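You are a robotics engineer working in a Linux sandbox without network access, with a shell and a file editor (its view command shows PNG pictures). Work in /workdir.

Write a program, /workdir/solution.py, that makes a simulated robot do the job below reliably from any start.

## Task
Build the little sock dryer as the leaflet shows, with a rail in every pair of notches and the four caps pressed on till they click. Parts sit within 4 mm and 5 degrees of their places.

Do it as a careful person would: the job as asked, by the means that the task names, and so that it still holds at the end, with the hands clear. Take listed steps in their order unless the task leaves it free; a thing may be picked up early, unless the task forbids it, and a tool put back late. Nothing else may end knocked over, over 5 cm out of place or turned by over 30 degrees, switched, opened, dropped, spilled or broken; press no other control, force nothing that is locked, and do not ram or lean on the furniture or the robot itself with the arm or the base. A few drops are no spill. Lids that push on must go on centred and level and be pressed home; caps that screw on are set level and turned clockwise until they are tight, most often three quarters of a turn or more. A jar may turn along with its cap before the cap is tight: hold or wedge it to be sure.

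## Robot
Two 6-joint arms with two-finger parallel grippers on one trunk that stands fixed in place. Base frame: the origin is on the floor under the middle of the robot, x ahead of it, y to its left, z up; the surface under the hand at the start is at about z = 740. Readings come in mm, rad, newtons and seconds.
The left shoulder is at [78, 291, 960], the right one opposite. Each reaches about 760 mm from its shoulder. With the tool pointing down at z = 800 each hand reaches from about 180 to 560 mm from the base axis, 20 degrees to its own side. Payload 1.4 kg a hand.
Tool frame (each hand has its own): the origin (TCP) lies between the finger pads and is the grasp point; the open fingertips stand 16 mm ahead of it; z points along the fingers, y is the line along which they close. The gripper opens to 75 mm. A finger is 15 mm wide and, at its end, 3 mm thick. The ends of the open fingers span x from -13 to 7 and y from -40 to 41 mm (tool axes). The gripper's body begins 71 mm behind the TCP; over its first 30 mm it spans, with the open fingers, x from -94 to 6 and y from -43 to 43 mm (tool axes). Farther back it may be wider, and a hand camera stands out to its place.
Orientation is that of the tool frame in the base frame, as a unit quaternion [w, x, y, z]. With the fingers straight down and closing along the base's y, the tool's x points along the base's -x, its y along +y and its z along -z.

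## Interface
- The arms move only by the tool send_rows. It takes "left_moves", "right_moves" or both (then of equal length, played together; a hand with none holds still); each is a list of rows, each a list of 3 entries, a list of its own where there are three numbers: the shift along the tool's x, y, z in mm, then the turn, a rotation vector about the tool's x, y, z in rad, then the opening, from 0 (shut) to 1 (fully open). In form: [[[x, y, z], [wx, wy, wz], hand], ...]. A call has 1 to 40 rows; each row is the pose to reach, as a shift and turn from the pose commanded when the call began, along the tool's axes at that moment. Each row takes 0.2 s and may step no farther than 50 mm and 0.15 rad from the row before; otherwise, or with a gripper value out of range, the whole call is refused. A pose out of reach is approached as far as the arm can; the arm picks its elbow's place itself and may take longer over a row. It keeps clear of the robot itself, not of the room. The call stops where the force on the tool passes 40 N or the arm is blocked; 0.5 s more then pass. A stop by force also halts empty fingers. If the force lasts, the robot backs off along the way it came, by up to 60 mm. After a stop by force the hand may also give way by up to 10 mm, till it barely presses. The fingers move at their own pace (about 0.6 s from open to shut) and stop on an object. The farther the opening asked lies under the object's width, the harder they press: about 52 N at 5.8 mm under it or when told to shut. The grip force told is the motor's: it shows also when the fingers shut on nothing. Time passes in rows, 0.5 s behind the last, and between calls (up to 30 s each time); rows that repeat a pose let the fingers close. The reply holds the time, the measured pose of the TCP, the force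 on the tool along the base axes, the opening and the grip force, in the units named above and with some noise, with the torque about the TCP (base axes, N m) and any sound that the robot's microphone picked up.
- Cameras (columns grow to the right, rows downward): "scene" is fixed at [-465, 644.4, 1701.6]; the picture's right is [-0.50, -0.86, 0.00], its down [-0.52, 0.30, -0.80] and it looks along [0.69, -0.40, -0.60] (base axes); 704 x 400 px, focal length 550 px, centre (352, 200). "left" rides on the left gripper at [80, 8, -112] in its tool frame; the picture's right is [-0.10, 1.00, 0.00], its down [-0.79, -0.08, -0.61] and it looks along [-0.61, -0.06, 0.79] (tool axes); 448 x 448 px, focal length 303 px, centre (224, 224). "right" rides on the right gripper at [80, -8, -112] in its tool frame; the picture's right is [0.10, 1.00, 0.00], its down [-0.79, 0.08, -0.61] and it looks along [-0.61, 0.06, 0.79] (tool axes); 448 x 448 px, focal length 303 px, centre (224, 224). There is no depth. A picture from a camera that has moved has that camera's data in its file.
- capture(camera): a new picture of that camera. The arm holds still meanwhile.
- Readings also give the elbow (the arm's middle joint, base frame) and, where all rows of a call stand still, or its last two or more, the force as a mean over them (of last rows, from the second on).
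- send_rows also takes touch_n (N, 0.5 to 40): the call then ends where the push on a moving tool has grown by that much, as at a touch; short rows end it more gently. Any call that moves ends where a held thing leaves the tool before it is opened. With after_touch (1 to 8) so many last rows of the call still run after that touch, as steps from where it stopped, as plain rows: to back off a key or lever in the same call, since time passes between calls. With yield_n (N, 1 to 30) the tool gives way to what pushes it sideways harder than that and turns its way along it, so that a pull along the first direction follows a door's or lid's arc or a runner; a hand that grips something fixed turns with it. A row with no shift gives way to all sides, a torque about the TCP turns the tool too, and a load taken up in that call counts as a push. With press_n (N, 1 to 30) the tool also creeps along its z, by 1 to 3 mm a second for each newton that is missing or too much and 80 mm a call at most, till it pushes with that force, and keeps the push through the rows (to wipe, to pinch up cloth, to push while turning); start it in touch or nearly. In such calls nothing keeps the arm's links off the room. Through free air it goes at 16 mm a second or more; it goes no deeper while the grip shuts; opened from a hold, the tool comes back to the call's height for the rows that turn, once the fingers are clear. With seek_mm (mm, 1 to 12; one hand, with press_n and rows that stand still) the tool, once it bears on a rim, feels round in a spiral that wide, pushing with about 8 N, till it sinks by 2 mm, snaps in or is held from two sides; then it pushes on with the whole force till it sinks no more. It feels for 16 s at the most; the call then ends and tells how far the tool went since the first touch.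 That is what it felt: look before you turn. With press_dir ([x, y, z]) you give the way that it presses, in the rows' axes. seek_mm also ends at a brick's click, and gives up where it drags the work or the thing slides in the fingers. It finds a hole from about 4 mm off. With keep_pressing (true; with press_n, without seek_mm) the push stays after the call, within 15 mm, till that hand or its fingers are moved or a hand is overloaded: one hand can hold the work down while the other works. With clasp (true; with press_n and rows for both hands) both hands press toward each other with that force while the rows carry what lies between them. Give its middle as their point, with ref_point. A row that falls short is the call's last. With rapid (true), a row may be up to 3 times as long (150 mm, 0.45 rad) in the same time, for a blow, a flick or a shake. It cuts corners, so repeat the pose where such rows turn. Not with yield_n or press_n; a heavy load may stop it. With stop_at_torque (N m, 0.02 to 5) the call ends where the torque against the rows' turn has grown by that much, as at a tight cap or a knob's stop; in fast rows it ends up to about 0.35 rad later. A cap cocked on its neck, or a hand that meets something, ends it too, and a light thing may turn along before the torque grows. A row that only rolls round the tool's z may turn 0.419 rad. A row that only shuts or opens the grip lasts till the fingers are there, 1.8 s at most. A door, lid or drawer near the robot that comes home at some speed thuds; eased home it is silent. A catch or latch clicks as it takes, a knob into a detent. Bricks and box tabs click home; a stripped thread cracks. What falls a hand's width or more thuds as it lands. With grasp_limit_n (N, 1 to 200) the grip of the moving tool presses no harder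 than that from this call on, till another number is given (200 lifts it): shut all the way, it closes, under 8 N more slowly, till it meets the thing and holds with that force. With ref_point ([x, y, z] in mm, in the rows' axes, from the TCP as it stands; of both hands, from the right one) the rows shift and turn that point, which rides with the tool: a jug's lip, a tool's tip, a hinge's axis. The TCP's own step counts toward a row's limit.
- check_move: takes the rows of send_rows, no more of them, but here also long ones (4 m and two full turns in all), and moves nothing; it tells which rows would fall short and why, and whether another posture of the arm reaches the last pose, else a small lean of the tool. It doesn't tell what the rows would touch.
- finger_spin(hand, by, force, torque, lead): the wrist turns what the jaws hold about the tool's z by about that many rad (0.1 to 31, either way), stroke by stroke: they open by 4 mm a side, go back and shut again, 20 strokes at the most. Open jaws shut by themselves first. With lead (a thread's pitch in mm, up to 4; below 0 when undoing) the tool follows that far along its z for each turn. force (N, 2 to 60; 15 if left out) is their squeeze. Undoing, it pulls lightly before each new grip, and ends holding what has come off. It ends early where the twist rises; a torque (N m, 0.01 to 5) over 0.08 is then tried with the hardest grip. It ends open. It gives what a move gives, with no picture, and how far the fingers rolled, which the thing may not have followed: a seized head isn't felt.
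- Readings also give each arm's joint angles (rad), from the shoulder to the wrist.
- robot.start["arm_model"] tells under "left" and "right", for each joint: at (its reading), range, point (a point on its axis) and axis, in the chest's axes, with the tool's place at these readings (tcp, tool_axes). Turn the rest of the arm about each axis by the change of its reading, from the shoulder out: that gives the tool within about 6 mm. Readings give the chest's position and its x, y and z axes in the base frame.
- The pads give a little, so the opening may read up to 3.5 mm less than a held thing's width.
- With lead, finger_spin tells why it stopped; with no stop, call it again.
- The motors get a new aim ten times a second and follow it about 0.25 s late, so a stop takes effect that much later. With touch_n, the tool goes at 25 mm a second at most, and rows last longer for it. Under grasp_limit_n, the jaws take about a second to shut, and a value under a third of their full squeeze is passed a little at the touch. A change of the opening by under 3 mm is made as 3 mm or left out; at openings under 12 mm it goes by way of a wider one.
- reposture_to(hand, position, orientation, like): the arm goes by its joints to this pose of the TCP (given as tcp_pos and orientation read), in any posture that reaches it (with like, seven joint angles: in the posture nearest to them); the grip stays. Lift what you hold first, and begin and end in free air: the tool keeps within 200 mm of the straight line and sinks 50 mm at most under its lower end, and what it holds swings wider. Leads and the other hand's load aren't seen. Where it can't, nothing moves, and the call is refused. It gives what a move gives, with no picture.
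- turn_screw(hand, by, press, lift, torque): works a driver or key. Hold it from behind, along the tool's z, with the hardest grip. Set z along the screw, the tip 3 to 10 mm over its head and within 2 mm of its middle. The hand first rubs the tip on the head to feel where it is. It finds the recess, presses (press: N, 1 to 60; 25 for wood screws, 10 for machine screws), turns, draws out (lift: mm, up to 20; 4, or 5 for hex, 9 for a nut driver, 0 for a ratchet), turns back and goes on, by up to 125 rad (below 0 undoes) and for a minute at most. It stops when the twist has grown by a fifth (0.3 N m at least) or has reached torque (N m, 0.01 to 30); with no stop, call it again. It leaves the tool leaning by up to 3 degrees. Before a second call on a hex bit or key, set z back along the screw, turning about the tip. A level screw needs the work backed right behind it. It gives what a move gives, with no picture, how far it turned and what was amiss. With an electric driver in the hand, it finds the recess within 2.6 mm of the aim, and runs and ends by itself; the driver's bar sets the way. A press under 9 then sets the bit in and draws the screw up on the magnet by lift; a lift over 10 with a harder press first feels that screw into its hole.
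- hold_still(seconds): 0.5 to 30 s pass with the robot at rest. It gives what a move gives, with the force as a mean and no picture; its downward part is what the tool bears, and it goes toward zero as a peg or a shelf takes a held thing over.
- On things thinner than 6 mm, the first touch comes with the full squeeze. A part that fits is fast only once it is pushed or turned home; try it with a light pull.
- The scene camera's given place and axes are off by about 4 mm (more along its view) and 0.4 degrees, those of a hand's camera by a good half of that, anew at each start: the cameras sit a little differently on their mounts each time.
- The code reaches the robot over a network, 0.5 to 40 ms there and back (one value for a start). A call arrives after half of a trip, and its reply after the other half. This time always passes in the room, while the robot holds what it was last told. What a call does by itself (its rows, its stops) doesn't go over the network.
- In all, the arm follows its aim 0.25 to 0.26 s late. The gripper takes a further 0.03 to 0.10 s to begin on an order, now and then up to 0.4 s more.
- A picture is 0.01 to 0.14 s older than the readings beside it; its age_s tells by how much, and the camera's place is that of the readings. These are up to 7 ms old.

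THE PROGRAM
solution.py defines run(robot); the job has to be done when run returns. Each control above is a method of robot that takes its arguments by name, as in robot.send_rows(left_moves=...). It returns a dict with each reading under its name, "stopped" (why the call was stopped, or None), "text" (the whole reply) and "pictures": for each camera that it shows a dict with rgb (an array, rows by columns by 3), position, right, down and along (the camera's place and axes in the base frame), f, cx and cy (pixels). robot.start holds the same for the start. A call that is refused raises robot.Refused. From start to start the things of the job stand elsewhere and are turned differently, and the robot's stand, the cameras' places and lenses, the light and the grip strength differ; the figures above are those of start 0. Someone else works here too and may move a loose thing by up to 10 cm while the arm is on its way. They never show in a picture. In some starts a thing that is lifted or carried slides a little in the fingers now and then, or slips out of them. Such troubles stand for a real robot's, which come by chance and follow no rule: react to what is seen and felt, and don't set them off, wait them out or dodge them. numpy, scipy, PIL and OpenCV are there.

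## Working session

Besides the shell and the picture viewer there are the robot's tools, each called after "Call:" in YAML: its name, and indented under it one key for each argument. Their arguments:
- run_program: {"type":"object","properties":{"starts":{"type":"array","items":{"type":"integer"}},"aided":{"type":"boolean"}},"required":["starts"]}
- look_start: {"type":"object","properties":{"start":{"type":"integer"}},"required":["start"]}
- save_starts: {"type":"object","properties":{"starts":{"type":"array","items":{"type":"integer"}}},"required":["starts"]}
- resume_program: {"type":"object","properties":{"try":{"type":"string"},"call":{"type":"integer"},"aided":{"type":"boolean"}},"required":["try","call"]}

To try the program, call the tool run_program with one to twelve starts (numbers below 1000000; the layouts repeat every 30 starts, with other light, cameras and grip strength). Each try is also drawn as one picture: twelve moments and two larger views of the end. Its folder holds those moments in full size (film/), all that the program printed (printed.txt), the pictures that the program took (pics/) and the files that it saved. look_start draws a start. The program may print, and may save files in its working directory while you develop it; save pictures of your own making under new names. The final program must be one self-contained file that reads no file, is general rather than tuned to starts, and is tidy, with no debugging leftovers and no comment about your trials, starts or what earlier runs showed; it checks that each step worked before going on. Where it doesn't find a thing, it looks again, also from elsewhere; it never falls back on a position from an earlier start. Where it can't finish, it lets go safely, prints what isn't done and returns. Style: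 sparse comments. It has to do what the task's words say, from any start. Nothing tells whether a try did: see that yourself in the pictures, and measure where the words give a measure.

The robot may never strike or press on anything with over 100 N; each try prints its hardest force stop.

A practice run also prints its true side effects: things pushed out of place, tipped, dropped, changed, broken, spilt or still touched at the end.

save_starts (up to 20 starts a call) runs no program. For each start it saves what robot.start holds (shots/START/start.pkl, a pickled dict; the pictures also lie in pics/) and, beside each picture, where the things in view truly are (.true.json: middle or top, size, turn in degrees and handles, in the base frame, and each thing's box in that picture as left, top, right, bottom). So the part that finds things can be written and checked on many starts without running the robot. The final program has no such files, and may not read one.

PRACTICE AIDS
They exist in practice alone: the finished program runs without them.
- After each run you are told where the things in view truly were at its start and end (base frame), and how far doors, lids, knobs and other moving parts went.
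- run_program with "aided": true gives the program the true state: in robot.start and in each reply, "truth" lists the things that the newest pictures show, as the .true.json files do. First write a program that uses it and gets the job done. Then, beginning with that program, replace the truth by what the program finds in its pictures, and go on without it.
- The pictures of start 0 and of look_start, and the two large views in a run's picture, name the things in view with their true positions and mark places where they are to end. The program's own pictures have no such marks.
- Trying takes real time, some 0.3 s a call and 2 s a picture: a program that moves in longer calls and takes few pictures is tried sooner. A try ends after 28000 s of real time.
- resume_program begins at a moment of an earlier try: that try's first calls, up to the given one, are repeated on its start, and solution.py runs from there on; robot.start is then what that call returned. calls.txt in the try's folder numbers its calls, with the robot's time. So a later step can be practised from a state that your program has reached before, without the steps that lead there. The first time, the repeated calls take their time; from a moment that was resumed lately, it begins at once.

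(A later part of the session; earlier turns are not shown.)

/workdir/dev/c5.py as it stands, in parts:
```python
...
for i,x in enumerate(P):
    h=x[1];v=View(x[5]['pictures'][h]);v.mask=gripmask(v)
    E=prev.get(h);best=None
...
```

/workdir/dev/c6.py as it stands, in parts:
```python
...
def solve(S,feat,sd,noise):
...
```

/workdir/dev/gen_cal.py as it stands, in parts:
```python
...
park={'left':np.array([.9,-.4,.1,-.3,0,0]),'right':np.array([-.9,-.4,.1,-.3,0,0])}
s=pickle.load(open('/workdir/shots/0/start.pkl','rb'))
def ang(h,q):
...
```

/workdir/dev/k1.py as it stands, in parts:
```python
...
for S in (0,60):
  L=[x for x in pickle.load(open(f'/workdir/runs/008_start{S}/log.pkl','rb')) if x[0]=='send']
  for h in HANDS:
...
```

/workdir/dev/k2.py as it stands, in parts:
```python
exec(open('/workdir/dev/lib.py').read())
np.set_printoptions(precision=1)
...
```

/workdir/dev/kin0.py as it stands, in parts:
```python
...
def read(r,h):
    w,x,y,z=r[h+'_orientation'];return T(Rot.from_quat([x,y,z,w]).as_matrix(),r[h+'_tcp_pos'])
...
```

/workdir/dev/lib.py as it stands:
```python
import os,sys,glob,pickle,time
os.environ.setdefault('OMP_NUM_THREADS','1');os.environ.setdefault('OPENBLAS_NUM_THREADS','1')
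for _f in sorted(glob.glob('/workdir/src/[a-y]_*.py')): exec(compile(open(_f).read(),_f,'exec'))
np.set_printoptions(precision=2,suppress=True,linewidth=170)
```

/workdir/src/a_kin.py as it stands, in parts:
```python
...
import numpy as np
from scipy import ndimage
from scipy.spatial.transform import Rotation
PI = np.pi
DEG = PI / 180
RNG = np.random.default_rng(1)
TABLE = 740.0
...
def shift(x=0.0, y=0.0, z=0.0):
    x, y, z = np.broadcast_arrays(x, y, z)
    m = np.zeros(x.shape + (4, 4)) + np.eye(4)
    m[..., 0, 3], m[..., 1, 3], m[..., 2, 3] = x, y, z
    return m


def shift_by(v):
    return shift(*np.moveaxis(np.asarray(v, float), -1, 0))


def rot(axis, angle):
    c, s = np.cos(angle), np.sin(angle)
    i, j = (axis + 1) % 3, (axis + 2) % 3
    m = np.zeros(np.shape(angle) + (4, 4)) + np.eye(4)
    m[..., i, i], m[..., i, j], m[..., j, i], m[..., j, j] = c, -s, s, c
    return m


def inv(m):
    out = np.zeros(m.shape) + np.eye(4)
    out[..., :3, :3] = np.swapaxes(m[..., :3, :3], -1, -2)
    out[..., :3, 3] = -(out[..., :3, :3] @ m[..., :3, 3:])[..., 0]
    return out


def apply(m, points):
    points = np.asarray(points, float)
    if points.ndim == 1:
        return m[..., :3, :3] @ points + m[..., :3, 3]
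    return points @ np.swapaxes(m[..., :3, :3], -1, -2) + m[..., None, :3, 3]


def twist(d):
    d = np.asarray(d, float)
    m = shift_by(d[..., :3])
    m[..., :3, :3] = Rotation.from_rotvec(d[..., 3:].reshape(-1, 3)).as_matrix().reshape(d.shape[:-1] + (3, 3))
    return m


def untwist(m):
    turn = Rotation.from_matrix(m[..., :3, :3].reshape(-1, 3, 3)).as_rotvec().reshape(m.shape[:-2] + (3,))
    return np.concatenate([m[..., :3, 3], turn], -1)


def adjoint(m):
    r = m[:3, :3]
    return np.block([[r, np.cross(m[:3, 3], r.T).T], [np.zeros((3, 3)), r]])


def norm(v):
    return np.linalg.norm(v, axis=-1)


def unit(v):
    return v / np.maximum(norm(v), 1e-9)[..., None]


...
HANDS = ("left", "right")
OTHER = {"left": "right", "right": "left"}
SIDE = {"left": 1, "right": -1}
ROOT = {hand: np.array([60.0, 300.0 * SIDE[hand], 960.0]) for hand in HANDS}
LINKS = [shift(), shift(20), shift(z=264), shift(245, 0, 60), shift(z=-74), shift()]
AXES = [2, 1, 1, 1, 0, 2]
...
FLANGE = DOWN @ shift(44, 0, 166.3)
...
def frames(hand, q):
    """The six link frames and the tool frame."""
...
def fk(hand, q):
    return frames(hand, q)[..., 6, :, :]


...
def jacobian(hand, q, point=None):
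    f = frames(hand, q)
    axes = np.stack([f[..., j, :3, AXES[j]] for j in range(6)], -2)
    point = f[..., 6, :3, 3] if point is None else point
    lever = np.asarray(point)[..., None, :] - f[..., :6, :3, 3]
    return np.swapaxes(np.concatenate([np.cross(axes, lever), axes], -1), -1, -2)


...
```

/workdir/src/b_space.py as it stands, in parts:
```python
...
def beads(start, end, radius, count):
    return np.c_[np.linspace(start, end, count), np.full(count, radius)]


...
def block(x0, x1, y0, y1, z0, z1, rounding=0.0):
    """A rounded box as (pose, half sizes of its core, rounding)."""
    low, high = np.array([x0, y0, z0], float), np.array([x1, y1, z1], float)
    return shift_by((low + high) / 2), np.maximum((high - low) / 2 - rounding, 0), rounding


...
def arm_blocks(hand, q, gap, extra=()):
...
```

View /workdir/v/m.png

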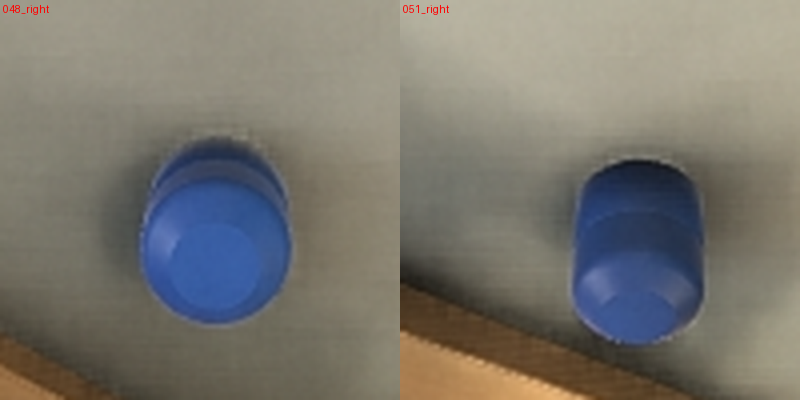

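```bash
cd /workdir; cat > src/c_shapes.py <<'E'
# ---------------------------------------------------------------- shapes of the things

BLUE, WHITE, WOOD, DARK = range(4)
ALONG_X = (2, 0, 1)


class Solid:
    """A convex body lofted through rings of equally many points."""

    def __init__(self, rings, colour):
        v = np.array(rings, float)
        w = np.roll(v, -1, 1)
        middle = v.mean((0, 1))
        sides = unit(np.cross(w[1:] - v[:-1], v[1:] - w[:-1]))
        sides *= np.sign(((v[:-1] - middle) * sides).sum(-1, keepdims=True))
        ends = [unit(np.cross(v[i] - v[i].mean(0), w[i] - v[i].mean(0)).sum(0)) for i in (0, -1)]
        ends = [np.tile(e * np.sign((v[i, 0] - middle) @ e), (1, v.shape[1], 1)) for e, i in zip(ends, (0, -1))]
        faces = np.concatenate([ends[0], sides, ends[1]])
        pairs = ((v, v[:-1]), (w, v[1:]), (faces[:-1], sides), (faces[1:], np.roll(sides, 1, 1)))
        self.edges = np.stack([np.concatenate(pair).reshape(-1, 3) for pair in pairs])
        self.colour = colour
        self.corners = v.reshape(-1, 3)
        self.normals = np.vstack([ends[0][0, :1], sides.reshape(-1, 3), ends[1][0, :1]])
        self.offsets = (self.normals @ self.corners.T).max(1)


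def ring(radius, z, centre=(0, 0), count=24):
    t = np.arange(count) * 2 * PI / count
    radius = radius * 2 / (1 + np.cos(PI / count))
    return np.c_[centre[0] + radius * np.cos(t), centre[1] + radius * np.sin(t), np.full(count, z)]


def lathe(profile, colour, centre=(0, 0), axes=(0, 1, 2), count=24):
    return Solid([ring(r, z, centre, count)[:, axes] for r, z in profile], colour)


def box(x0, x1, y0, y1, z0, z1, colour):
    return Solid([[(x0, y0, z), (x1, y0, z), (x1, y1, z), (x0, y1, z)] for z in (z0, z1)], colour)


def pillow(x, y, half_x, half_y, z0, z1, r, colour):
    def layer(q, z):
        return [(x + sx * (half_x - r) + q * np.cos(t), y + sy * (half_y - r) + q * np.sin(t), z)
                for k, (sx, sy) in enumerate(((1, 1), (-1, 1), (-1, -1), (1, -1))) for t in PI / 2 * (k + np.arange(4) / 3)]
    steps = np.arange(4) * PI / 6.5
    return Solid([layer(r * np.cos(t), z0 + r - r * np.sin(t)) for t in steps[::-1]]
                 + [layer(r * np.cos(t), z1 - r + r * np.sin(t)) for t in steps], colour)


def post(x, y, radius, z0, z1):
    return block(x - radius, x + radius, y - radius, y + radius, z0, z1, min(radius, (z1 - z0) / 2))


def stud(x, y, radius, z0, z1):
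    """An upright cylinder with a flat top, as two crossed boxes."""
    side = 0.95 * radius
    return [(shift(x, y) @ rot(2, turn) @ m, half, r) for turn in (0, PI / 4)
            for m, half, r in [block(-side, side, -side, side, z0, z1, 0.45 * radius)]]


class Shape:
    """Solids to see and to hide things, with points along their edges; blocks and balls to collide."""

    def __init__(self, solids, rims=(), blocks=(), balls=None, spacing=3.0):
        self.solids, self.blocks, self.balls = solids, list(blocks), balls
        self.corners = np.vstack([s.corners for s in solids])
        self.starts = np.cumsum([0] + [len(s.corners) for s in solids[:-1]])
        self.middle = (self.corners.min(0) + self.corners.max(0)) / 2
        self.size = norm(self.corners - self.middle).max()
        if not spacing:
            return
        edges = [s.edges for s in solids]
        for radius, z, centre, up in rims:
            v = ring(radius, z, centre)
            edges.append(np.stack([v, np.roll(v, -1, 0), 0 * v + (0, 0, up), 0 * v + (0, 0, up)]))
        owner = np.concatenate([np.full(e.shape[1], k) for k, e in enumerate(edges)])
        a, b, normal_a, normal_b = np.concatenate(edges, 1)
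        counts = np.ceil(norm(b - a) / spacing - 1e-6).astype(int)
        edge = np.repeat(np.arange(len(a)), counts)
        points = a[edge] + np.concatenate([(np.arange(n) + 0.5) / max(n, 1) for n in counts])[:, None] * (b - a)[edge]
        keep = np.ones(len(edge), bool)
        for k, s in enumerate(solids):
            keep &= ((points @ s.normals.T - s.offsets).max(1) > 0.05) | (owner[edge] == k) | (owner[edge] >= len(solids))
        edge = edge[keep]
        self.points, self.steps = points[keep], (b - a)[edge] / counts[edge, None]
        self.normal_a, self.normal_b = normal_a[edge], normal_b[edge]
        self.colour = np.array([s.colour for s in solids] + [BLUE] * len(rims))[owner[edge]]
        self.crease = ((self.normal_a * self.normal_b).sum(1) < 0.5) | (owner[edge] >= len(solids))


FOOT_X, SOCKET_Y = 130.0, 29.0
SOCKET_TOP, SOCKET_FLOOR = 39.6, 8.0
UPRIGHT_LENGTH = 251.0
SHOULDER = {"wide": 115.0, "narrow": 215.0}
ARM_HALF = {"wide": 109.0, "narrow": 74.0}
NOTCHES = {"wide": (-95, -60, 0, 60, 95), "narrow": (-60, 0, 60)}
ARM_HEIGHT, NOTCH_FLOOR = 26.0, 13.2
CAP_HEIGHT, CAP_RADIUS = 20.0, 9.0
BOARD_TOP, BOARD_UPRIGHTS = 11.0, (-105, -35, 35, 105)
TRAY_RAILS, TRAY_RAIL_Z = 30.0 * np.arange(8) - 105, 30.7


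def base_shape():
    solids = [lathe([(6, -FOOT_X), (6, FOOT_X)], WHITE, (0, 8.7), ALONG_X)]
    rims, blocks, balls = [], [block(-FOOT_X, FOOT_X, -6, 6, 2.7, 14.7, 6)], [beads((-110, 0, 9), (110, 0, 9), 6, 12)]
    for x in (-FOOT_X, FOOT_X):
        solids += [pillow(x, 0, 18.9, 100, 0.6, 8, 2.5, BLUE), pillow(x, 0, 15, 16.6, 4, 23.7, 3.5, BLUE)]
        blocks += [block(x - 19, x + 19, -100, 100, 0, 20, 2), block(x - 15, x + 15, -17, 17, 0, 24, 2)]
        balls += [beads((x + s, -90, 10), (x + s, 90, 10), 10, 12) for s in (-9, 9)]
        for s in (-1, 1):
            solids += [pillow(x, s * 70.5, 17.7, 26.9, 4, 19.8, 6, BLUE),
                       lathe([(12.35, 7), (12.35, SOCKET_TOP)], BLUE, (x, s * SOCKET_Y))]
            rims.append((9.87, SOCKET_TOP, (x, s * SOCKET_Y), 1))
            blocks += stud(x, s * SOCKET_Y, 12.5, 0, 40)
    return Shape(solids, rims, blocks, np.vstack(balls))


def upright_shape():
    low, high, top = SHOULDER["wide"], SHOULDER["narrow"], UPRIGHT_LENGTH
    solids = [lathe([(7, 0), (8, 1), (8, low)], WHITE), lathe([(6.55, low - 1), (6.55, high)], WHITE),
              lathe([(5.05, high - 1), (5.05, top - 1.5), (3.55, top)], WHITE)]
    sections = ((8, 0, low), (6.5, low, high), (5, high, top))
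    blocks = [post(0, 0, r, max(z0 - r, 0), z1) for r, z0, z1 in sections]
    balls = [beads((0, 0, z0 + r), (0, 0, z1 - r), r, int((z1 - z0) / 9)) for r, z0, z1 in sections]
    return Shape(solids, (), blocks, np.vstack(balls))


def arm_shape(kind):
    half, notches, top = ARM_HALF[kind], list(NOTCHES[kind]), ARM_HEIGHT
    solids, rims = [box(-half, half, -5.9, 5.9, 0, NOTCH_FLOOR, BLUE)], []
    blocks = [block(-half, half, -6, 6, 0, NOTCH_FLOOR, 1)]
    for a, b in zip([None] + notches, notches + [None]):
        outline = [(-half, top), (-half, NOTCH_FLOOR)] if a is None else [(a + 7, top), (a + 4.42, 21.8), (a + 4.42, NOTCH_FLOOR)]
        outline += [(half, NOTCH_FLOOR), (half, top)] if b is None else [(b - 4.42, NOTCH_FLOOR), (b - 4.42, 21.8), (b - 7, top)]
        solids.append(Solid([[(x, y, z) for x, z in outline] for y in (-5.9, 5.9)], BLUE))
        blocks.append(block(outline[1][0], outline[-2][0], -6, 6, 0, top, 1))
    balls = [beads((6 - half, 0, z), (half - 6, 0, z), 6, int(half / 5)) for z in (6, 20)]
    for x in (-SOCKET_Y, SOCKET_Y):
        solids.append(lathe([(11.5, 0), (11.5, top)], BLUE, (x, 0)))
        rims.append((6.6 if kind == "wide" else 5.0, top, (x, 0), 1))
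        blocks += stud(x, 0, 12, 0, top)
        balls.append([(x, 0, 13, 12)])
    return Shape(solids, rims, blocks, np.vstack(balls), 2.5)


def rail_shape():
    solids = [lathe([(4.05, -145), (4.05, 145)], WHITE, axes=ALONG_X)]
    solids += [lathe([(4.1, s * 138.4), (6.4, s * 140.7), (6.4, s * 148.7), (4.1, s * 150.8)], BLUE, axes=ALONG_X) for s in (-1, 1)]
    blocks = [block(-145, 145, -4, 4, -4, 4, 4), block(138, 151, -6.5, 6.5, -6.5, 6.5, 5), block(-151, -138, -6.5, 6.5, -6.5, 6.5, 5)]
    return Shape(solids, (), blocks, np.vstack([beads((-135, 0, 0), (135, 0, 0), 4, 34), beads((-145, 0, 0), (145, 0, 0), 6.5, 2)]), 4.0)


def cap_shape():
    solid = lathe([(CAP_RADIUS, 0), (CAP_RADIUS, CAP_HEIGHT - 3), (5.5, CAP_HEIGHT)], BLUE)
    return Shape([solid], [(6.5, 0, (0, 0), -1)], stud(0, 0, CAP_RADIUS, 0, CAP_HEIGHT), beads((0, 0, 9), (0, 0, 11), 9, 2), 1.5)


def board_shape():
    solids = [box(-160, 138.5, -30, 220, 0, BOARD_TOP, WOOD)]
    blocks = [block(-160, 139, -30, 220, -20, BOARD_TOP)]
    for x in BOARD_UPRIGHTS:
        solids.append(lathe([(12.3, BOARD_TOP - 1), (12.3, 46)], WOOD, (x, 0)))
        blocks += stud(x, 0, 12.5, 0, 46)
    for y in (66, 109, 152, 195):
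        solids.append(lathe([(3.4, BOARD_TOP - 1), (3.4, 18)], WOOD, (-135, y), count=12))
        blocks += [post(x, y, 3.5, 0, 19) for x in (-135, -SOCKET_Y, SOCKET_Y)]
    return Shape(solids, (), blocks, spacing=4.0)


def tray_shape():
    solids = [box(-159.5, 159.5, -125, 125, 0, 10, WOOD)] + [box(x - 4, x + 4, -122, 122, 9, 26.5, WOOD) for x in (-131, 131)]
    blocks = [block(-160, 160, -125, 125, -20, 10.5)] + [block(x - 5, x + 5, -122, 122, 0, 26.5) for x in (-131, 131)]
    blocks += [block(x - 5, x + 5, y - 9, y + 9, 0, 33, 1) for x in (-131, 131) for y in 30.0 * np.arange(9) - 120]
    shape = Shape(solids, (), blocks, spacing=5.0)
    shape.crease &= shape.points[:, 2] < 10.5
    return shape


def hand_shape(gap):
    """What hides things from a hand's camera: fingers and body, a little enlarged."""
    levels = ((17.5, -7, 7.5, 4.5), (6, -14, 7.5, 6), (-15, -31, 8, 11.5), (-38, -56, 9, 17.5), (-55, -95, 9, 23), (-68, -95, 9, 25))
    solids = [box(-96, 14, -52, 52, -102, -62, DARK)]
    for s in (-1, 1):
        inner = s * (gap / 2 - 0.5)
        rings = [[(x0, inner, z), (x1, inner, z), (x1, inner + s * t, z), (x0, inner + s * t, z)] for z, x0, x1, t in levels]
        solids += [Solid(pair, DARK) for pair in zip(rings, rings[1:])]
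    return Shape(solids, spacing=0)


def block_shape(blocks):
    solids = []
    for m, half, rounding in blocks:
        x, y, z = half + rounding
        solids.append(Solid([apply(m, [(-x, -y, h), (x, -y, h), (x, y, h), (-x, y, h)]) for h in (-z, z)], DARK))
    return Shape(solids, spacing=0)


SHAPES = {"base": base_shape(), "upright": upright_shape(), "wide": arm_shape("wide"), "narrow": arm_shape("narrow"),
          "rail": rail_shape(), "cap": cap_shape(), "board": board_shape(), "tray": tray_shape()}
E
cat > src/d_view.py <<'E'
# ---------------------------------------------------------------- seeing shapes in pictures

class Lens:
    """A camera at a pose; enough to tell what it would see."""

    def __init__(self, pose, f, centre, screens=()):
        self.pose, self.f, self.centre = pose, f, centre
        self.screens = list(screens)

    def pixels(self, points):
        return points[..., :2] / np.maximum(points[..., 2:], 1) * self.f + self.centre

    def framed(self, points, border=4):
        return (np.abs(self.pixels(points) - self.centre) < self.centre - border).all(-1) & (points[..., 2] > 20)

    def hidden(self, points, scene):
        """Which points (camera frame) lie behind a solid of the scene, a list of (world pose, shape)."""
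        out = np.zeros(len(points), bool)
        flat, reach = points[:, :2] / points[:, 2:], 1 - 0.3 / norm(points)
        for pose, shape in list(scene) + self.screens:
            pose = inv(self.pose) @ pose
            corners = apply(pose, shape.corners)
            corners[:, :2] /= np.maximum(corners[:, 2:], 1)
            low, high = (f.reduceat(corners, shape.starts)[:, None] for f in (np.minimum, np.maximum))
            maybe = ((flat > low[..., :2]) & (flat < high[..., :2])).all(-1) & (points[:, 2] > low[..., 2]) & (high[..., 2] > 1)
            for k in np.flatnonzero(maybe.any(1)):
                i = np.flatnonzero(maybe[k] & ~out)
                normals = shape.solids[k].normals @ pose[:3, :3].T
                slope = points[i] @ normals.T
                t = (shape.solids[k].offsets + normals @ pose[:3, 3] - 0.12) / np.where(slope == 0, 1e-9, slope)
                enter, leave = np.where(slope < 0, t, 0).max(1), np.where(slope >= 0, t, 1).min(1)
                out[i[enter < np.minimum(leave, reach[i])]] = True
        return out

    def outlines(self, things, scene, most=260):
        """The visible edges of each (world pose, shape) of things."""
        found = []
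        for pose, shape in things:
            pose = inv(self.pose) @ pose
            eye = shape.points - inv(pose)[:3, 3]
            a, b = (eye * shape.normal_a).sum(1) < 0, (eye * shape.normal_b).sum(1) < 0
            i = np.flatnonzero((a != b) | (a & b & shape.crease))
            i = i[self.framed(apply(pose, shape.points[i]))]
            share = max(len(i) / (2 * most), 1)
            i = i[(np.arange(int(len(i) / share)) * share).astype(int)]
            found.append((pose, shape, i, a != b, share))
        points = [apply(pose, shape.points[i]) for pose, shape, i, _, _ in found]
        masks = np.split(self.hidden(np.vstack(points), scene), np.cumsum([len(p) for p in points])[:-1])
        return [Outline(self, pose, shape, i[~mask], rim[i[~mask]], share) for (pose, shape, i, rim, share), mask in zip(found, masks)]


class View(Lens):
    def __init__(self, picture):
        u, _, v = np.linalg.svd(np.c_[picture["right"], picture["down"], picture["along"]])
        pose = shift_by(picture["position"])
        pose[:3, :3] = u @ v
        super().__init__(pose, picture["f"], np.array([picture["cx"], picture["cy"]]) - 0.5)
        self.rgb = np.asarray(picture["rgb"])
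        soft = cv2.GaussianBlur(self.rgb.astype(np.float32), (0, 0), 0.6)
        self.linear = cv2.GaussianBlur((self.rgb.astype(np.float32) / 255) ** 2.2, (0, 0), 0.6)
        self.root = np.sqrt(soft + 4)
        r, g, b = np.moveaxis(np.log(soft + 8), -1, 0)
        self.layers = np.dstack([np.clip((b - (r + g) / 2 - 0.12) / 0.22, 0, 1), np.minimum(r, b) / 0.3,
                                 np.clip((r - b - 0.2) / 0.25, 0, 1)]).astype(np.float32)
        self.blurs = {}

    def blurred(self, sigma):
        if sigma not in self.blurs:
            self.blurs[sigma] = cv2.GaussianBlur(self.layers, (0, 0), sigma)
        return self.blurs[sigma]


def sample(image, uv):
    return cv2.remap(image, np.ascontiguousarray(uv, np.float32), None, cv2.INTER_LINEAR, borderMode=cv2.BORDER_REPLICATE)


class Outline:
    """Edge points of one shape as one camera sees them. Poses are in the camera's frame."""

    def __init__(self, view, pose, shape, index, silhouette, share):
        self.view, self.silhouette, self.shape = view, silhouette, shape
        self.points, self.colour = shape.points[index], shape.colour[index]
        seen, turn = apply(pose, self.points), pose[:3, :3].T
        plane = np.cross(seen, shape.steps[index] @ turn)
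        outward = (plane * ((shape.normal_a[index] + shape.normal_b[index]) @ turn)).sum(1) >= 0
        self.normals = unit(plane[:, :2]) * np.where(outward, 1, -1)[:, None]
        self.weights = np.minimum(norm(plane[:, :2]) / seen[:, 2] ** 2 * view.f / 4, 1) * share
        self.length = 4 * self.weights[silhouette].sum()
        self.match = 0.0

    def slopes(self, pose):
        """Pixels by which the edges move outward for a small twist of the shape."""
        seen = apply(pose, self.points)
        ray = np.c_[self.normals, -(self.normals * seen[:, :2]).sum(1) / seen[:, 2]] * self.view.f / seen[:, 2:]
        ray = ray @ pose[:3, :3]
        return np.c_[ray, np.cross(self.points, ray)]

    def spread(self, pose, cov):
        slopes = self.slopes(pose)
        return np.sqrt(np.percentile(((slopes @ cov) * slopes).sum(1), 85))

    def contrast(self, poses, blur, most=110):
        """For each pose, the summed step into the shape's colour across its silhouette, in pixels of outline."""
        i = np.flatnonzero(self.silhouette)
        i = i[::len(i) // most + 1]
        if not len(i):
            return np.zeros(len(poses))
        uv, image = self.view.pixels(apply(poses, self.points[i])), self.view.blurred(blur)
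        offset = self.normals[i] * (blur + 0.4)
        step = (sample(image, uv - offset) - sample(image, uv + offset))[:, np.arange(len(i)), self.colour[i]]
        return np.clip(step, -0.4, 1) @ self.weights[i] * self.length / self.weights[i].sum()

    def search(self, uv, reach):
        """Outward distance to the likeliest edge, and its strength."""
        view, rows = self.view, np.arange(len(uv))
        s = np.arange(-np.ceil(reach) - 2, np.ceil(reach) + 2.1, 0.5)
        line = uv[:, None] + s[:, None] * self.normals[:, None]
        root, layers = sample(view.root, line), sample(view.layers, line)
        own = layers[rows, :, self.colour]
        slope = norm(root[:, 4:-2] - root[:, 2:-4])
        inner, outer = own[:, :-6], own[:, 6:]
        white, rim = (self.colour == WHITE)[:, None], self.silhouette[:, None]
        tinted = np.where(white, 1 - layers[:, :-6, [BLUE, WOOD]].max(-1), np.maximum(inner, outer * ~rim))
        score = np.minimum(slope, 2.5) * (0.1 + tinted) * np.where(rim, 0.35 + np.clip(inner - outer, -0.2, 1), 1)
        score = (score * np.exp(-(s[3:-3] / reach) ** 2))[:, 1:-1] * ((slope[:, 1:-1] >= slope[:, :-2]) & (slope[:, 1:-1] > slope[:, 2:]))
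        best = score.argmax(1) + 1
        steps = np.diff(sample(view.linear, line)[rows[:, None], best[:, None] + np.arange(-1, 8)], axis=1)
        mass = np.maximum((steps * (steps[:, 3] + steps[:, 4])[:, None]).sum(2), 0) ** 2
        fine = 0.5 * mass @ (np.arange(8) - 3.5) / (mass.sum(1) + 1e-14)
        self.tinted = tinted[:, tinted.shape[1] // 2] > 0.3
        return s[3 + best] + fine, slope[rows, best] * (score.max(1) > 0) * (tinted[rows, best] > 0.2)

    def evidence(self, pose, reach):
        """Information matrix and vector for the twist that would put the shape onto its edges."""
        offset, strength = self.search(self.view.pixels(apply(pose, self.points)), reach)
        found = strength > 0.45
        hit = found & (np.abs(offset) < 0.9)
        counted = self.weights * self.silhouette
        self.match = counted @ hit / (counted @ np.where(hit | ~self.tinted, 1, 0.5) + 1e-9)
        return self.information(pose, found / (1 + (offset / max(0.45, reach / 2 - 0.6)) ** 2), offset)

    def information(self, pose, trust=1.0, offset=0.0):
        """Allows for outlines that look a little shifted or swollen, and for faults of the model."""
        rows = np.c_[self.slopes(pose), self.normals, self.silhouette, np.zeros(len(self.points)) + offset]
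        m = rows.T @ (rows * (self.weights * trust / 0.6 ** 2)[:, None])
        m = m - m[:, 6:9] @ np.linalg.solve(m[6:9, 6:9] + np.diag([0.1, 0.1, 0.2] ** np.array(-2.0)), m[6:9])
        about = adjoint(shift_by(self.shape.middle))
        slack = about @ np.diag([0.12] * 3 + [0.12 / self.shape.size] * 3) ** 2 @ about.T
        softer = np.linalg.inv(np.eye(6) + m[:6, :6] @ slack)
        return softer @ m[:6, :6], softer @ m[:6, 9]


def draw(cov, count):
    values, vectors = np.linalg.eigh(cov)
    return RNG.normal(size=(count, len(cov))) * np.sqrt(np.maximum(values, 0)) @ vectors.T


def align(shape, pose, cov, views, scene, count=500):
    """Coarse search for the world pose at which the silhouette has most contrast in the views."""
    for level in range(7):
        if level in (0, 2, 4):
            outlines = [v.outlines([(pose, shape)], scene + [(pose, shape)], 120)[0] for v in views]
            outlines = [o for o in outlines if o.length > 15]
        if not outlines:
            break
        spreads = [o.spread(inv(o.view.pose) @ pose, cov) for o in outlines]
        if max(spreads) < 0.7:
            break
        poses = pose @ twist(draw(cov, count) * np.linspace(0, 1.4, count)[:, None] ** 0.3)
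        blurs = [min((0.8, 1.5, 2.5, 4, 6), key=lambda b: abs(b - s / 3.5)) for s in spreads]
        pose = poses[np.argmax(sum(o.contrast(inv(o.view.pose) @ poses, b) for o, b in zip(outlines, blurs)))]
        cov = cov * 0.22
    return pose


def fit(shape, guess, cov, views, scene, count=500):
    """Pose of one shape from several views of known pose: pose, share and length of the outline that is matched."""
    pose = align(shape, guess, cov, views, scene, count)
    prior = np.linalg.inv(cov + 1e-10 * np.eye(6))
    for step, reach in enumerate((4, 3, 3, 2, 2, 2)):
        if step in (0, 3):
            outlines = [v.outlines([(pose, shape)], scene + [(pose, shape)], 150)[0] for v in views]
            outlines = [o for o in outlines if o.length > 15]
            if not outlines:
                return pose, 0.0, 0.0
        info, pull = map(sum, zip(*[o.evidence(inv(o.view.pose) @ pose, reach) for o in outlines]))
        pose = pose @ twist(np.linalg.solve(info + prior, pull + prior @ untwist(inv(pose) @ guess)))
    matched = sum(o.match * o.length for o in outlines)
    return pose, matched / sum(o.length for o in outlines), matched
E
cat > src/e_arm.py <<'E'
# ---------------------------------------------------------------- the arms: errors and motion

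class Trouble(Exception):
    """A step did not go as planned; the caller may look again and retry."""


class Estimate:
    """One Gaussian over the arms' errors and the parts' poses."""

    def __init__(self):
        self.mean, self.cov = np.zeros(0), np.zeros((0, 0))

    def add(self, mean, sigma):
        slot = slice(len(self.mean), len(self.mean) + len(mean))
        self.mean = np.r_[self.mean, mean]
        self.cov = np.pad(self.cov, (0, len(mean)))
        self.cov[slot, slot] = np.diag(np.square(sigma))
        return slot

    def fade(self, slot, keep, noise):
        self.mean[slot] *= keep
        self.cov[slot] *= keep
        self.cov[:, slot] *= keep
        self.cov[slot, slot] += noise

    def gain(self, slopes, info):
        """Kalman gain, to be applied to an information vector."""
        across = self.cov @ slopes.T
        return across @ np.linalg.inv(np.eye(len(info)) + info @ slopes @ across)

    def absorb(self, slopes, info, pull=None):
        gain = self.gain(slopes, info)
        if pull is not None:
            self.mean += gain @ pull
        self.cov -= gain @ info @ slopes @ self.cov
        self.cov = (self.cov + self.cov.T) / 2


STIFFNESS = np.array([80, 80, 80, 10, 10, 10]) * 1e3  # N mm / rad
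FRICTION_LAG = np.array([6, 19, 16, 14, 13, 9]) * 1e-3
STEP_NOISE = np.array([1.3, 3, 3, 2.8, 2.2, 2.5]) * 1e-3
MASSES = ((1, (0, 0, 132), 1.4), (2, (125, 0, 50), 1.0), (3, (35, 0, -50), 0.46), (4, (0, 0, -25), 0.4), (5, (0, 0, -80), 0.7))
JOINT_TWISTS = 6 * np.arange(6) + 3 + np.array(AXES)
SUBSETS = (np.arange(1, 64)[:, None] >> np.arange(6)) % 2 == 1


def gravity_torque(f):
    torque = np.zeros(6)
    for k, centre, mass in MASSES:
        moments = np.cross(apply(f[k], centre) - f[:k + 1, :3, 3], [0, 0, -9.81e-3 * mass])
        torque[:k + 1] += (moments * f[np.arange(k + 1), :3, AXES[:k + 1]]).sum(1)
    return torque


def pose_error(have, want):
    """Shift and turn, in world axes, that take one pose to another."""
    return np.r_[want[:3, 3] - have[:3, 3], have[:3, :3] @ untwist(inv(have) @ want)[3:]]


def damped_solve(slopes, error):
    scale = np.array([1, 1, 1, 150, 150, 150.0])
    a = slopes * scale[:, None]
    return np.linalg.solve(a.T @ a + 25 * np.eye(6), a.T @ (error * scale))


class Arm:
    """Drives one arm by its joints and tells where its tool truly is."""

    def __init__(self, robot, hand, estimate):
        self.robot, self.hand, self.estimate = robot, hand, estimate
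        links = np.tile([0.8] * 3 + [0.003] * 3, 6)
        links[:6] *= 1.7
        links[JOINT_TWISTS] = 0.01, 0.012, 0.015, 0.02, 0.025, 0.06
        # link faults, backlash, sag under gravity, what is left over in this posture, the camera's mount
        mean = np.r_[np.zeros(36), np.array([-2.4, -1, -0.3, -0.8, -1.1, -0.6, 0, 0.7, 1, 6, 0, 0]) * 1e-3, np.zeros(12)]
        sigma = np.r_[links, np.array([0.8] * 6 + [0, 0.4, 0.8, 2, 2, 0] + [1.8] * 6) * 1e-3, [2.5] * 3, [0.004] * 3]
        self.slot = estimate.add(mean, sigma)
        self.slack, self.lag = np.zeros(6), np.tile(FRICTION_LAG, (2, 1))
        self.opening, self.load, self.synced = 75.0, None, False
        self.q = self.command = self.joints(robot.start)
        self.note(robot.start)
        view = View(robot.start["pictures"][hand])
        self.mount, self.f, self.centre = inv(fk(hand, self.q)) @ view.pose, view.f, view.centre

    def joints(self, reply):
        """Motor angles, sharpened with the finer reading of the tool's pose."""
        r, s = reply[self.hand + "_joint angles"], SIDE[self.hand]
        q = np.array([-s * r[0], r[1], r[3] - PI / 2, r[4] - PI / 2, s * (r[5] - PI / 2), s * r[6]])
        tool = shift_by(reply[self.hand + "_tcp_pos"])
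        tool[:3, :3] = Rotation.from_quat(np.roll(reply[self.hand + "_orientation"], -1)).as_matrix()
        scale = np.array([0.01] * 3 + [1] * 3)
        a = jacobian(self.hand, q) * scale[:, None]
        return q + np.linalg.solve(a.T @ a + np.eye(6), a.T @ (pose_error(fk(self.hand, q), tool) * scale))

    def note(self, reply):
        q = self.joints(reply)
        step, lead = q - self.q, self.command - q
        slack = np.clip(self.slack + np.where(np.abs(step) > 8e-4, step, 0) / 0.0025, -1, 1)
        slack = np.where((np.abs(lead) > 0.5 * FRICTION_LAG) & (np.abs(step) > 0.01), np.sign(lead), slack)
        keep = np.exp(-max(norm(step) - 0.002, 0) / 0.35)
        noise = 0.0018 ** 2 * (1 - keep ** 2) + (np.array([5, 2, 2, 2, 2, 2]) * 1e-4 * (slack - self.slack)) ** 2
        self.estimate.fade(slice(self.slot.start + 48, self.slot.start + 54), keep, np.diag(noise + 1e-8))
        self.q, self.slack = q, slack
        self.gap = reply[self.hand + "_finger_gap"]

    def locate(self, q=None):
        """True pose of the tool, and its slopes against the estimate."""
        q = self.q if q is None else q
        x = self.estimate.mean[self.slot]
        features = np.array([self.slack, gravity_torque(frames(self.hand, q)), np.ones(6)])
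        faults = x[:36].copy()
        faults[JOINT_TWISTS] += (x[36:54].reshape(3, 6) * features).sum(0)
        chain = [shift(*ROOT[self.hand])]
        for j, fault in enumerate(twist(faults.reshape(6, 6))):
            chain.append(chain[-1] @ LINKS[j] @ rot(AXES[j], q[j]) @ fault)
        tool = chain[-1] @ FLANGE
        links = np.hstack([adjoint(m) for m in inv(tool) @ np.array(chain[1:])])
        slopes = np.zeros((6, len(self.estimate.mean)))
        slopes[:, self.slot] = np.hstack([links] + [links[:, JOINT_TWISTS] * f for f in features] + [np.zeros((6, 6))])
        return tool, slopes

    @property
    def pose(self):
        return self.locate()[0]

    def locate_camera(self, q=None):
        tool, slopes = self.locate(q)
        slot = slice(self.slot.stop - 6, self.slot.stop)
        mount = self.mount @ twist(self.estimate.mean[slot])
        slopes = adjoint(inv(mount)) @ slopes
        slopes[:, slot] = np.eye(6)
        return tool @ mount, slopes

    def bias(self, q):
        """What a faultless arm would have to add to the motor angles q to stand as this one does."""
        return damped_solve(jacobian(self.hand, q), pose_error(fk(self.hand, q), self.locate(q)[0]))

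    @property
    def posture(self):
        return self.q + self.bias(self.q)

    def motors(self, postures):
        postures = np.array(postures)
        ends = [self.bias(q - self.bias(q)) for q in postures[[0, -1]]]
        return postures - np.linspace(ends[0], ends[1], len(postures))
E
cat > src/f_world.py <<'E'
# ---------------------------------------------------------------- where the parts are

def spread_about(point, shifts, turns):
    """Covariance of a part's twist for independent shifts of, and turns about, one of its points."""
    about = adjoint(shift_by(point))
    return about @ np.diag(np.r_[np.broadcast_to(shifts, 3), np.broadcast_to(turns, 3) * DEG] ** 2.0) @ about.T


class Part:
    """A thing whose pose is kept relative to its parent: the table (None), an arm or another part."""

    def __init__(self, kind, estimate):
        self.kind, self.shape, self.estimate = kind, SHAPES[kind], estimate
        self.slot = estimate.add(np.zeros(6), np.zeros(6))
        self.parent, self.local, self.known = None, np.eye(4), False
        self.seat, self.match, self.seen = None, None, 0.0

    def locate(self):
        local = self.local @ twist(self.estimate.mean[self.slot])
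        slopes = np.zeros((6, len(self.estimate.mean)))
        if self.parent is not None:
            pose, slopes = self.parent.locate()
            local, slopes = pose @ local, adjoint(inv(local)) @ slopes
        slopes[:, self.slot] += np.eye(6)
        return local, slopes

    @property
    def pose(self):
        local = self.local @ twist(self.estimate.mean[self.slot])
        return local if self.parent is None else self.parent.pose @ local

    @property
    def middle(self):
        return apply(self.pose, self.shape.middle)

    def fold(self):
        self.local = self.local @ twist(self.estimate.mean[self.slot])
        self.estimate.mean[self.slot] = 0

    def put(self, parent, local, cov):
        self.parent, self.local, self.known = parent, local, True
        self.estimate.fade(self.slot, 0, cov)

    def loosen(self, cov):
        self.estimate.cov[self.slot, self.slot] += cov

    def attach(self, parent):
        """Hands the part to another parent; its pose and the doubt about it stay."""
        local, slopes = self.locate()
        if parent is not None:
            pose, parent_slopes = parent.locate()
            local = inv(pose) @ local
            slopes = slopes - adjoint(inv(local)) @ parent_slopes
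        self.parent, self.local = parent, local
        self.estimate.mean[self.slot] = 0
        cov = self.estimate.cov
        cov[self.slot] = slopes @ cov
        cov[:, self.slot] = cov @ slopes.T


def relative(locate_a, locate_b):
    """Pose of b in a's frame, and the slopes of its twist."""
    (a, slopes_a), (b, slopes_b) = locate_a, locate_b
    pose = inv(a) @ b
    return pose, slopes_b - adjoint(inv(pose)) @ slopes_a


def stacked(evidence):
    """Joins (slopes, information, pull) of several parts."""
    slopes, infos, pulls = zip(*evidence)
    return np.vstack(slopes), block_diag(*infos), np.concatenate(pulls)


class World:
    GOOD_MATCH = 0.5

    def __init__(self, robot):
        self.robot, self.estimate = robot, Estimate()
        self.arms = {hand: Arm(robot, hand, self.estimate) for hand in HANDS}
        counts = {"base": 1, "board": 1, "tray": 1, "upright": 4, "wide": 2, "narrow": 2, "rail": 8, "cap": 4}
        self.parts = [Part(kind, self.estimate) for kind, count in counts.items() for _ in range(count)]
        self.base, self.board, self.tray = self.parts[:3]

    def of_kind(self, *kinds):
        return [p for p in self.parts if p.kind in kinds]

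    def scene(self, without=()):
        return [(p.pose, p.shape) for p in self.parts if p.known and p not in without]

    def screens(self, arm, q=None):
        other = self.arms[OTHER[arm.hand]]
        links = arm_blocks(other.hand, other.posture, other.gap)[:6]
        return [(arm.locate(q)[0], hand_shape(arm.gap)), (other.pose, hand_shape(other.gap)),
                (np.eye(4), block_shape(links[:4] + links[5:] + ROBOT_BLOCKS[:1]))]

    def picture(self, arm):
        view = View(self.robot.capture(camera=arm.hand)["pictures"][arm.hand])
        nudge = damped_solve(jacobian(arm.hand, arm.q), pose_error(fk(arm.hand, arm.q), view.pose @ inv(arm.mount)))
        arm.q = arm.q + nudge
        view.pose, view.screens = arm.locate_camera()[0], self.screens(arm)
        return view

    def observe(self, arm, view=None, ignore=()):
        """Takes a picture and corrects the estimate with every known part that it shows."""
        view = view or self.picture(arm)
        for part in self.parts:
            part.match, part.seen = None, 0.0
        parts = [p for p in self.parts if p.known and p not in ignore]
        start = self.estimate.mean.copy()
        for _ in range(3):
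            evidence = self.converge(arm, view, parts, start)
            doubtful = [p for p in evidence if p.match < self.GOOD_MATCH]
            parts = [p for p in evidence if p not in doubtful]
            if all(np.trace(slopes.T @ info @ slopes @ self.estimate.cov) < 1 for slopes, info, _ in map(evidence.get, doubtful)):
                break
            self.estimate.mean = start.copy()
        self.estimate.mean = start
        if parts:
            self.estimate.absorb(*stacked(map(evidence.get, parts)))
        for part in self.parts:
            part.fold()
        view.pose, view.screens = arm.locate_camera()[0], self.screens(arm)
        return view

    def in_view(self, arm, view, parts):
        view.pose = arm.locate_camera()[0]
        view.screens[0] = arm.pose, view.screens[0][1]
        outlines = view.outlines([(p.pose, p.shape) for p in parts], self.scene()) if parts else []
        return {p: o for p, o in zip(parts, outlines) if o.length > 30}

    def converge(self, arm, view, parts, start):
        est = self.estimate
        outlines, hints, cov = self.in_view(arm, view, parts), [], est.cov
        for part in sorted(outlines, key=lambda p: -outlines[p].length * (1 + (p.shape.colour == BLUE).mean())):
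            pose, slopes = relative(arm.locate_camera(), part.locate())
            if outlines[part].spread(pose, slopes @ cov @ slopes.T) > 2.0:
                view.pose, view.screens[0] = arm.locate_camera()[0], (arm.pose, view.screens[0][1])
                found = align(part.shape, part.pose, slopes @ cov @ slopes.T, [view], self.scene([part]))
                info = outlines[part].information(pose, 0.05)[0]
                hints.append((slopes, info, info @ (untwist(inv(part.pose) @ found) + slopes @ (est.mean - start))))
                slopes, info, pull = stacked(hints)
                gain = est.gain(slopes, info)
                est.mean, cov = start + gain @ pull, est.cov - gain @ info @ slopes @ est.cov
        evidence = {}
        for step, reach in enumerate((5, 4, 3, 2, 2)):
            if step == 3 or (step == 0 and hints):
                outlines = self.in_view(arm, view, parts)
            camera, evidence = arm.locate_camera(), {}
            for part, outline in outlines.items():
                pose, slopes = relative(camera, part.locate())
                info, pull = outline.evidence(pose, reach)
                evidence[part] = slopes, info, pull + info @ slopes @ (est.mean - start)
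                part.match, part.seen = outline.match, outline.length
            if evidence:
                slopes, info, pull = stacked(evidence.values())
                est.mean = start + est.gain(slopes, info) @ pull
        return evidence
E
sed -i 's/^from scipy import ndimage/from scipy import ndimage\nfrom scipy.linalg import block_diag/' src/a_kin.py
cat >> dev/lib.py <<'E'
def overlay(view,world,sc=2,things=None,screens=False):
    im=cv2.resize(view.rgb,None,fx=sc,fy=sc,interpolation=cv2.INTER_CUBIC);things=things or world.scene()
    for (m,sh),o in zip(things,view.outlines(things,things,2000)):
        for p,s in zip((view.pixels(apply(inv(view.pose)@m,o.points))+.5)*sc-.5,o.silhouette): cv2.circle(im,(int(p[0]*4),int(p[1]*4)),3,(255,0,0) if s else (255,255,0),-1,cv2.LINE_AA,2)
    if screens:
        for m,sh in view.screens:
            for s in sh.solids:
                a,b=apply(inv(view.pose)@m,s.edges[0]),apply(inv(view.pose)@m,s.edges[1])
                for p,q in zip(a,b):
                    if min(p[2],q[2])>5: cv2.line(im,*[tuple(int(v) for v in np.clip((view.pixels(x)+.5)*sc,-9e3,9e3)) for x in (p,q)],(0,255,0))
    return im
def show(ims,cols=2,f='/workdir/v/m.png'):
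    ims=list(ims);ims+=[ims[0]*0]*(-len(ims)%cols);cv2.imwrite(f,np.vstack([np.hstack(ims[i:i+cols]) for i in range(0,len(ims),cols)])[...,::-1])
E
cat > dev/t1.py <<'E'
exec(open('/workdir/dev/lib.py').read())
S=sys.argv[1];L=pickle.load(open(f'/workdir/runs/008_start{S}/log.pkl','rb'))
class Rb:
    start=pickle.load(open('/workdir/shots/0/start.pkl','rb'))
    def capture(s,camera): return s.r
rb=Rb();W=World(rb);flat=lambda s,t:spread_about([0,0,0],[s,s,.1],[.02,.02,t])
W.base.put(None,shift(545,158,TABLE)@rot(2,10*DEG),flat(8,2));W.board.put(None,shift(490,-215,TABLE),flat(8,2));W.tray.put(None,shift(522,464,TABLE)@rot(2,16*DEG),flat(8,2))
for p,x in zip(W.of_kind('upright'),BOARD_UPRIGHTS): p.put(W.board,shift(x,0,11),spread_about([0,0,15],.3,.4))
for p,y in zip(W.of_kind('rail'),TRAY_RAILS): p.put(W.tray,shift(0,y,TRAY_RAIL_Z),spread_about([0,0,0],[2,.5,.5],.1))
for p,y in zip(W.of_kind('wide','narrow'),(195,152,109)): p.put(W.board,shift(0,y,11),spread_about([0,0,0],[1,1,.3],[.1,.1,.5]))
ims=[];k=0;E=[];views=[]
for x in L:
    if x[0]=='send':
        W.arms[x[1]].command=x[2][-1];W.arms[x[1]].note(x[4]);continue
    rb.r=x[5];a=W.arms[x[1]];t=time.time();v=W.picture(a);c0=v.pose;t0=a.pose;_,J=a.locate();sd=np.sqrt(np.diag(J@W.estimate.cov@J.T))
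    W.observe(a,v);d=untwist(inv(t0)@a.pose);E.append((k,)+tuple(d[:3])+tuple(sd[:3]));views.append((v.pose,x[5]['pictures'][x[1]],v.screens))
    if k%56<5 or k%9==0: print(k,x[1][0],d[:3],sd[:3],'%.2f'%(time.time()-t),' '.join('%s%.2f'%(p.kind[:2],p.match) for p in W.parts if p.match is not None))
    if k in(0,20,60,90): ims.append(overlay(v,W,screens=True))
    k+=1
E=np.array(E);m=(E[:,0]%53)>12;print(np.sqrt((E[m]**2).mean(0)))
for p in W.parts[:7]: print(p.kind,untwist(p.local)*[1,1,1,57.3,57.3,57.3])
show(ims);pickle.dump((views,W.scene(),[p.kind for p in W.parts if p.known]),open(f'/workdir/dev/t1_{S}.pkl','wb'))
E
python3 dev/t1.py 0 | cut -c1-200
```

```text
0 l [-2.82  2.09  0.76] [7.17 7.33 5.67] 1.32 ba0.97 bo0.42 tr0.54 wi0.95 wi0.84 ra0.96 ra0.98 ra0.98 ra1.00 ra0.90 ra0.94 ra0.87 ra0.78
1 l [ 1.82  0.11 -2.22] [3.87 3.08 2.91] 0.78 ba0.93 bo0.47 tr0.72 ra1.00 ra1.00 ra0.96 ra0.97 ra0.85 ra0.53
2 l [ 0.59 -0.13 -0.23] [3.2  2.67 2.27] 0.42 tr0.77 ra1.00 ra1.00 ra1.00 ra1.00 ra1.00 ra0.94
3 l [2.05 0.46 0.35] [2.84 2.57 2.11] 0.42 tr0.59 ra1.00 ra0.99 ra1.00 ra1.00 ra0.98 ra0.98 ra1.00 ra0.98
4 l [0.38 0.24 0.54] [2.53 2.07 1.86] 0.34 tr0.75 ra1.00 ra1.00 ra1.00 ra1.00 ra0.97 ra0.94 ra0.84
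9 l [-0.07  0.13 -0.39] [2.44 2.29 1.81] 0.32 ba0.95 bo0.69 up0.86 up0.86 up0.89 wi0.87 wi0.88 na0.89
18 l [-1.27  0.19 -0.6 ] [3.42 1.8  1.32] 0.31 ba0.98 bo0.52
27 l [-0.07  0.59  0.43] [2.21 1.26 1.69] 0.94 ba0.77 bo0.78 tr0.92 wi0.71 wi0.37 na0.35 ra0.75 ra0.67 ra0.73 ra0.83 ra0.95 ra0.98 ra0.98
36 l [-0.38 -0.    0.17] [1.28 1.7  1.57] 0.36 ba0.92 tr0.72 ra0.92 ra0.97 ra0.99 ra1.00 ra0.97 ra0.97 ra1.00 ra1.00
45 l [-0.41  0.09 -0.03] [2.06 1.45 1.5 ] 0.58 ba0.94 tr0.47 ra0.93 ra0.76 ra0.72 ra0.71 ra0.61 ra0.59 ra0.54
54 l [ 0.3  -0.18  0.01] [1.63 1.26 1.09] 0.35 ba0.91 tr0.65 ra0.95 ra0.96 ra0.97 ra0.97 ra1.00 ra1.00 ra0.99
56 r [ 1.94 -0.69  0.58] [2.64 2.83 2.43] 0.45 ba0.98 bo0.88 up0.80 up0.84 up0.81 up0.84 wi0.91 wi0.93 na0.81
57 r [2.04 0.74 0.77] [2.34 2.2  1.9 ] 0.42 ba0.99 bo0.74 wi0.92 wi0.88 na0.91
58 r [0.91 0.92 0.44] [2.02 1.83 2.12] 0.73 ba0.97 bo1.00 tr0.60 wi0.85 ra0.95 ra0.81 ra0.76 ra0.67 ra0.30
59 r [ 0.14 -0.17 -0.15] [1.72 1.74 2.14] 0.44 ba0.97 bo0.81 wi0.90 wi0.92 na0.87
60 r [-1.15  1.64  1.07] [1.86 1.72 1.94] 0.39 ba0.93 bo1.00 tr0.56 ra0.98 ra0.78 ra0.86 ra0.93
63 r [ 0.24 -0.27  0.1 ] [1.41 1.44 1.65] 0.33 ba0.91 bo0.97 wi0.90 wi0.97 na0.92
72 r [-0.15  0.94  0.82] [1.25 1.38 1.39] 0.44 ba0.95 bo0.96 up0.64 wi0.87 wi0.59 na0.70
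81 r [ 0.64 -1.11 -0.37] [1.48 1.42 1.32] 0.53 ba0.95 tr0.57 ra0.91 ra0.73 ra0.68 ra0.69 ra0.64 ra0.62 ra0.52 ra0.58
90 r [ 1.28  0.32 -0.66] [1.53 1.19 1.54] 0.43 ba0.92 bo0.36
99 r [ 2.12 -0.23  0.02] [1.6  1.38 1.22] 0.67 ba0.91 tr0.59 ra0.79 ra0.75 ra0.69 ra0.63 ra0.48 ra0.55 ra0.15 ra0.85
108 r [ 0.55 -0.83  0.15] [1.02 1.06 1.22] 0.35 ba0.85 bo0.63 up0.37 wi0.88 wi0.71 na0.94
[65.7   0.83  0.8   0.6   1.7   1.6   1.46]
base [534.61 163.66 739.93  -0.04   0.09   8.65]
board [ 489.07 -219.6   739.85   -0.09    0.03   -0.  ]
tray [515.28 465.01 740.23   0.05  -0.03  15.65]
upright [-104.94    0.05   11.11    0.16   -0.05    0.03]
upright [-34.97  -0.26  11.06  -0.11  -0.08  -0.01]
upright [35.   -0.06 11.12  0.15 -0.06  0.  ]
upright [104.64  -0.25  10.99   0.05   0.13   0.01]
```

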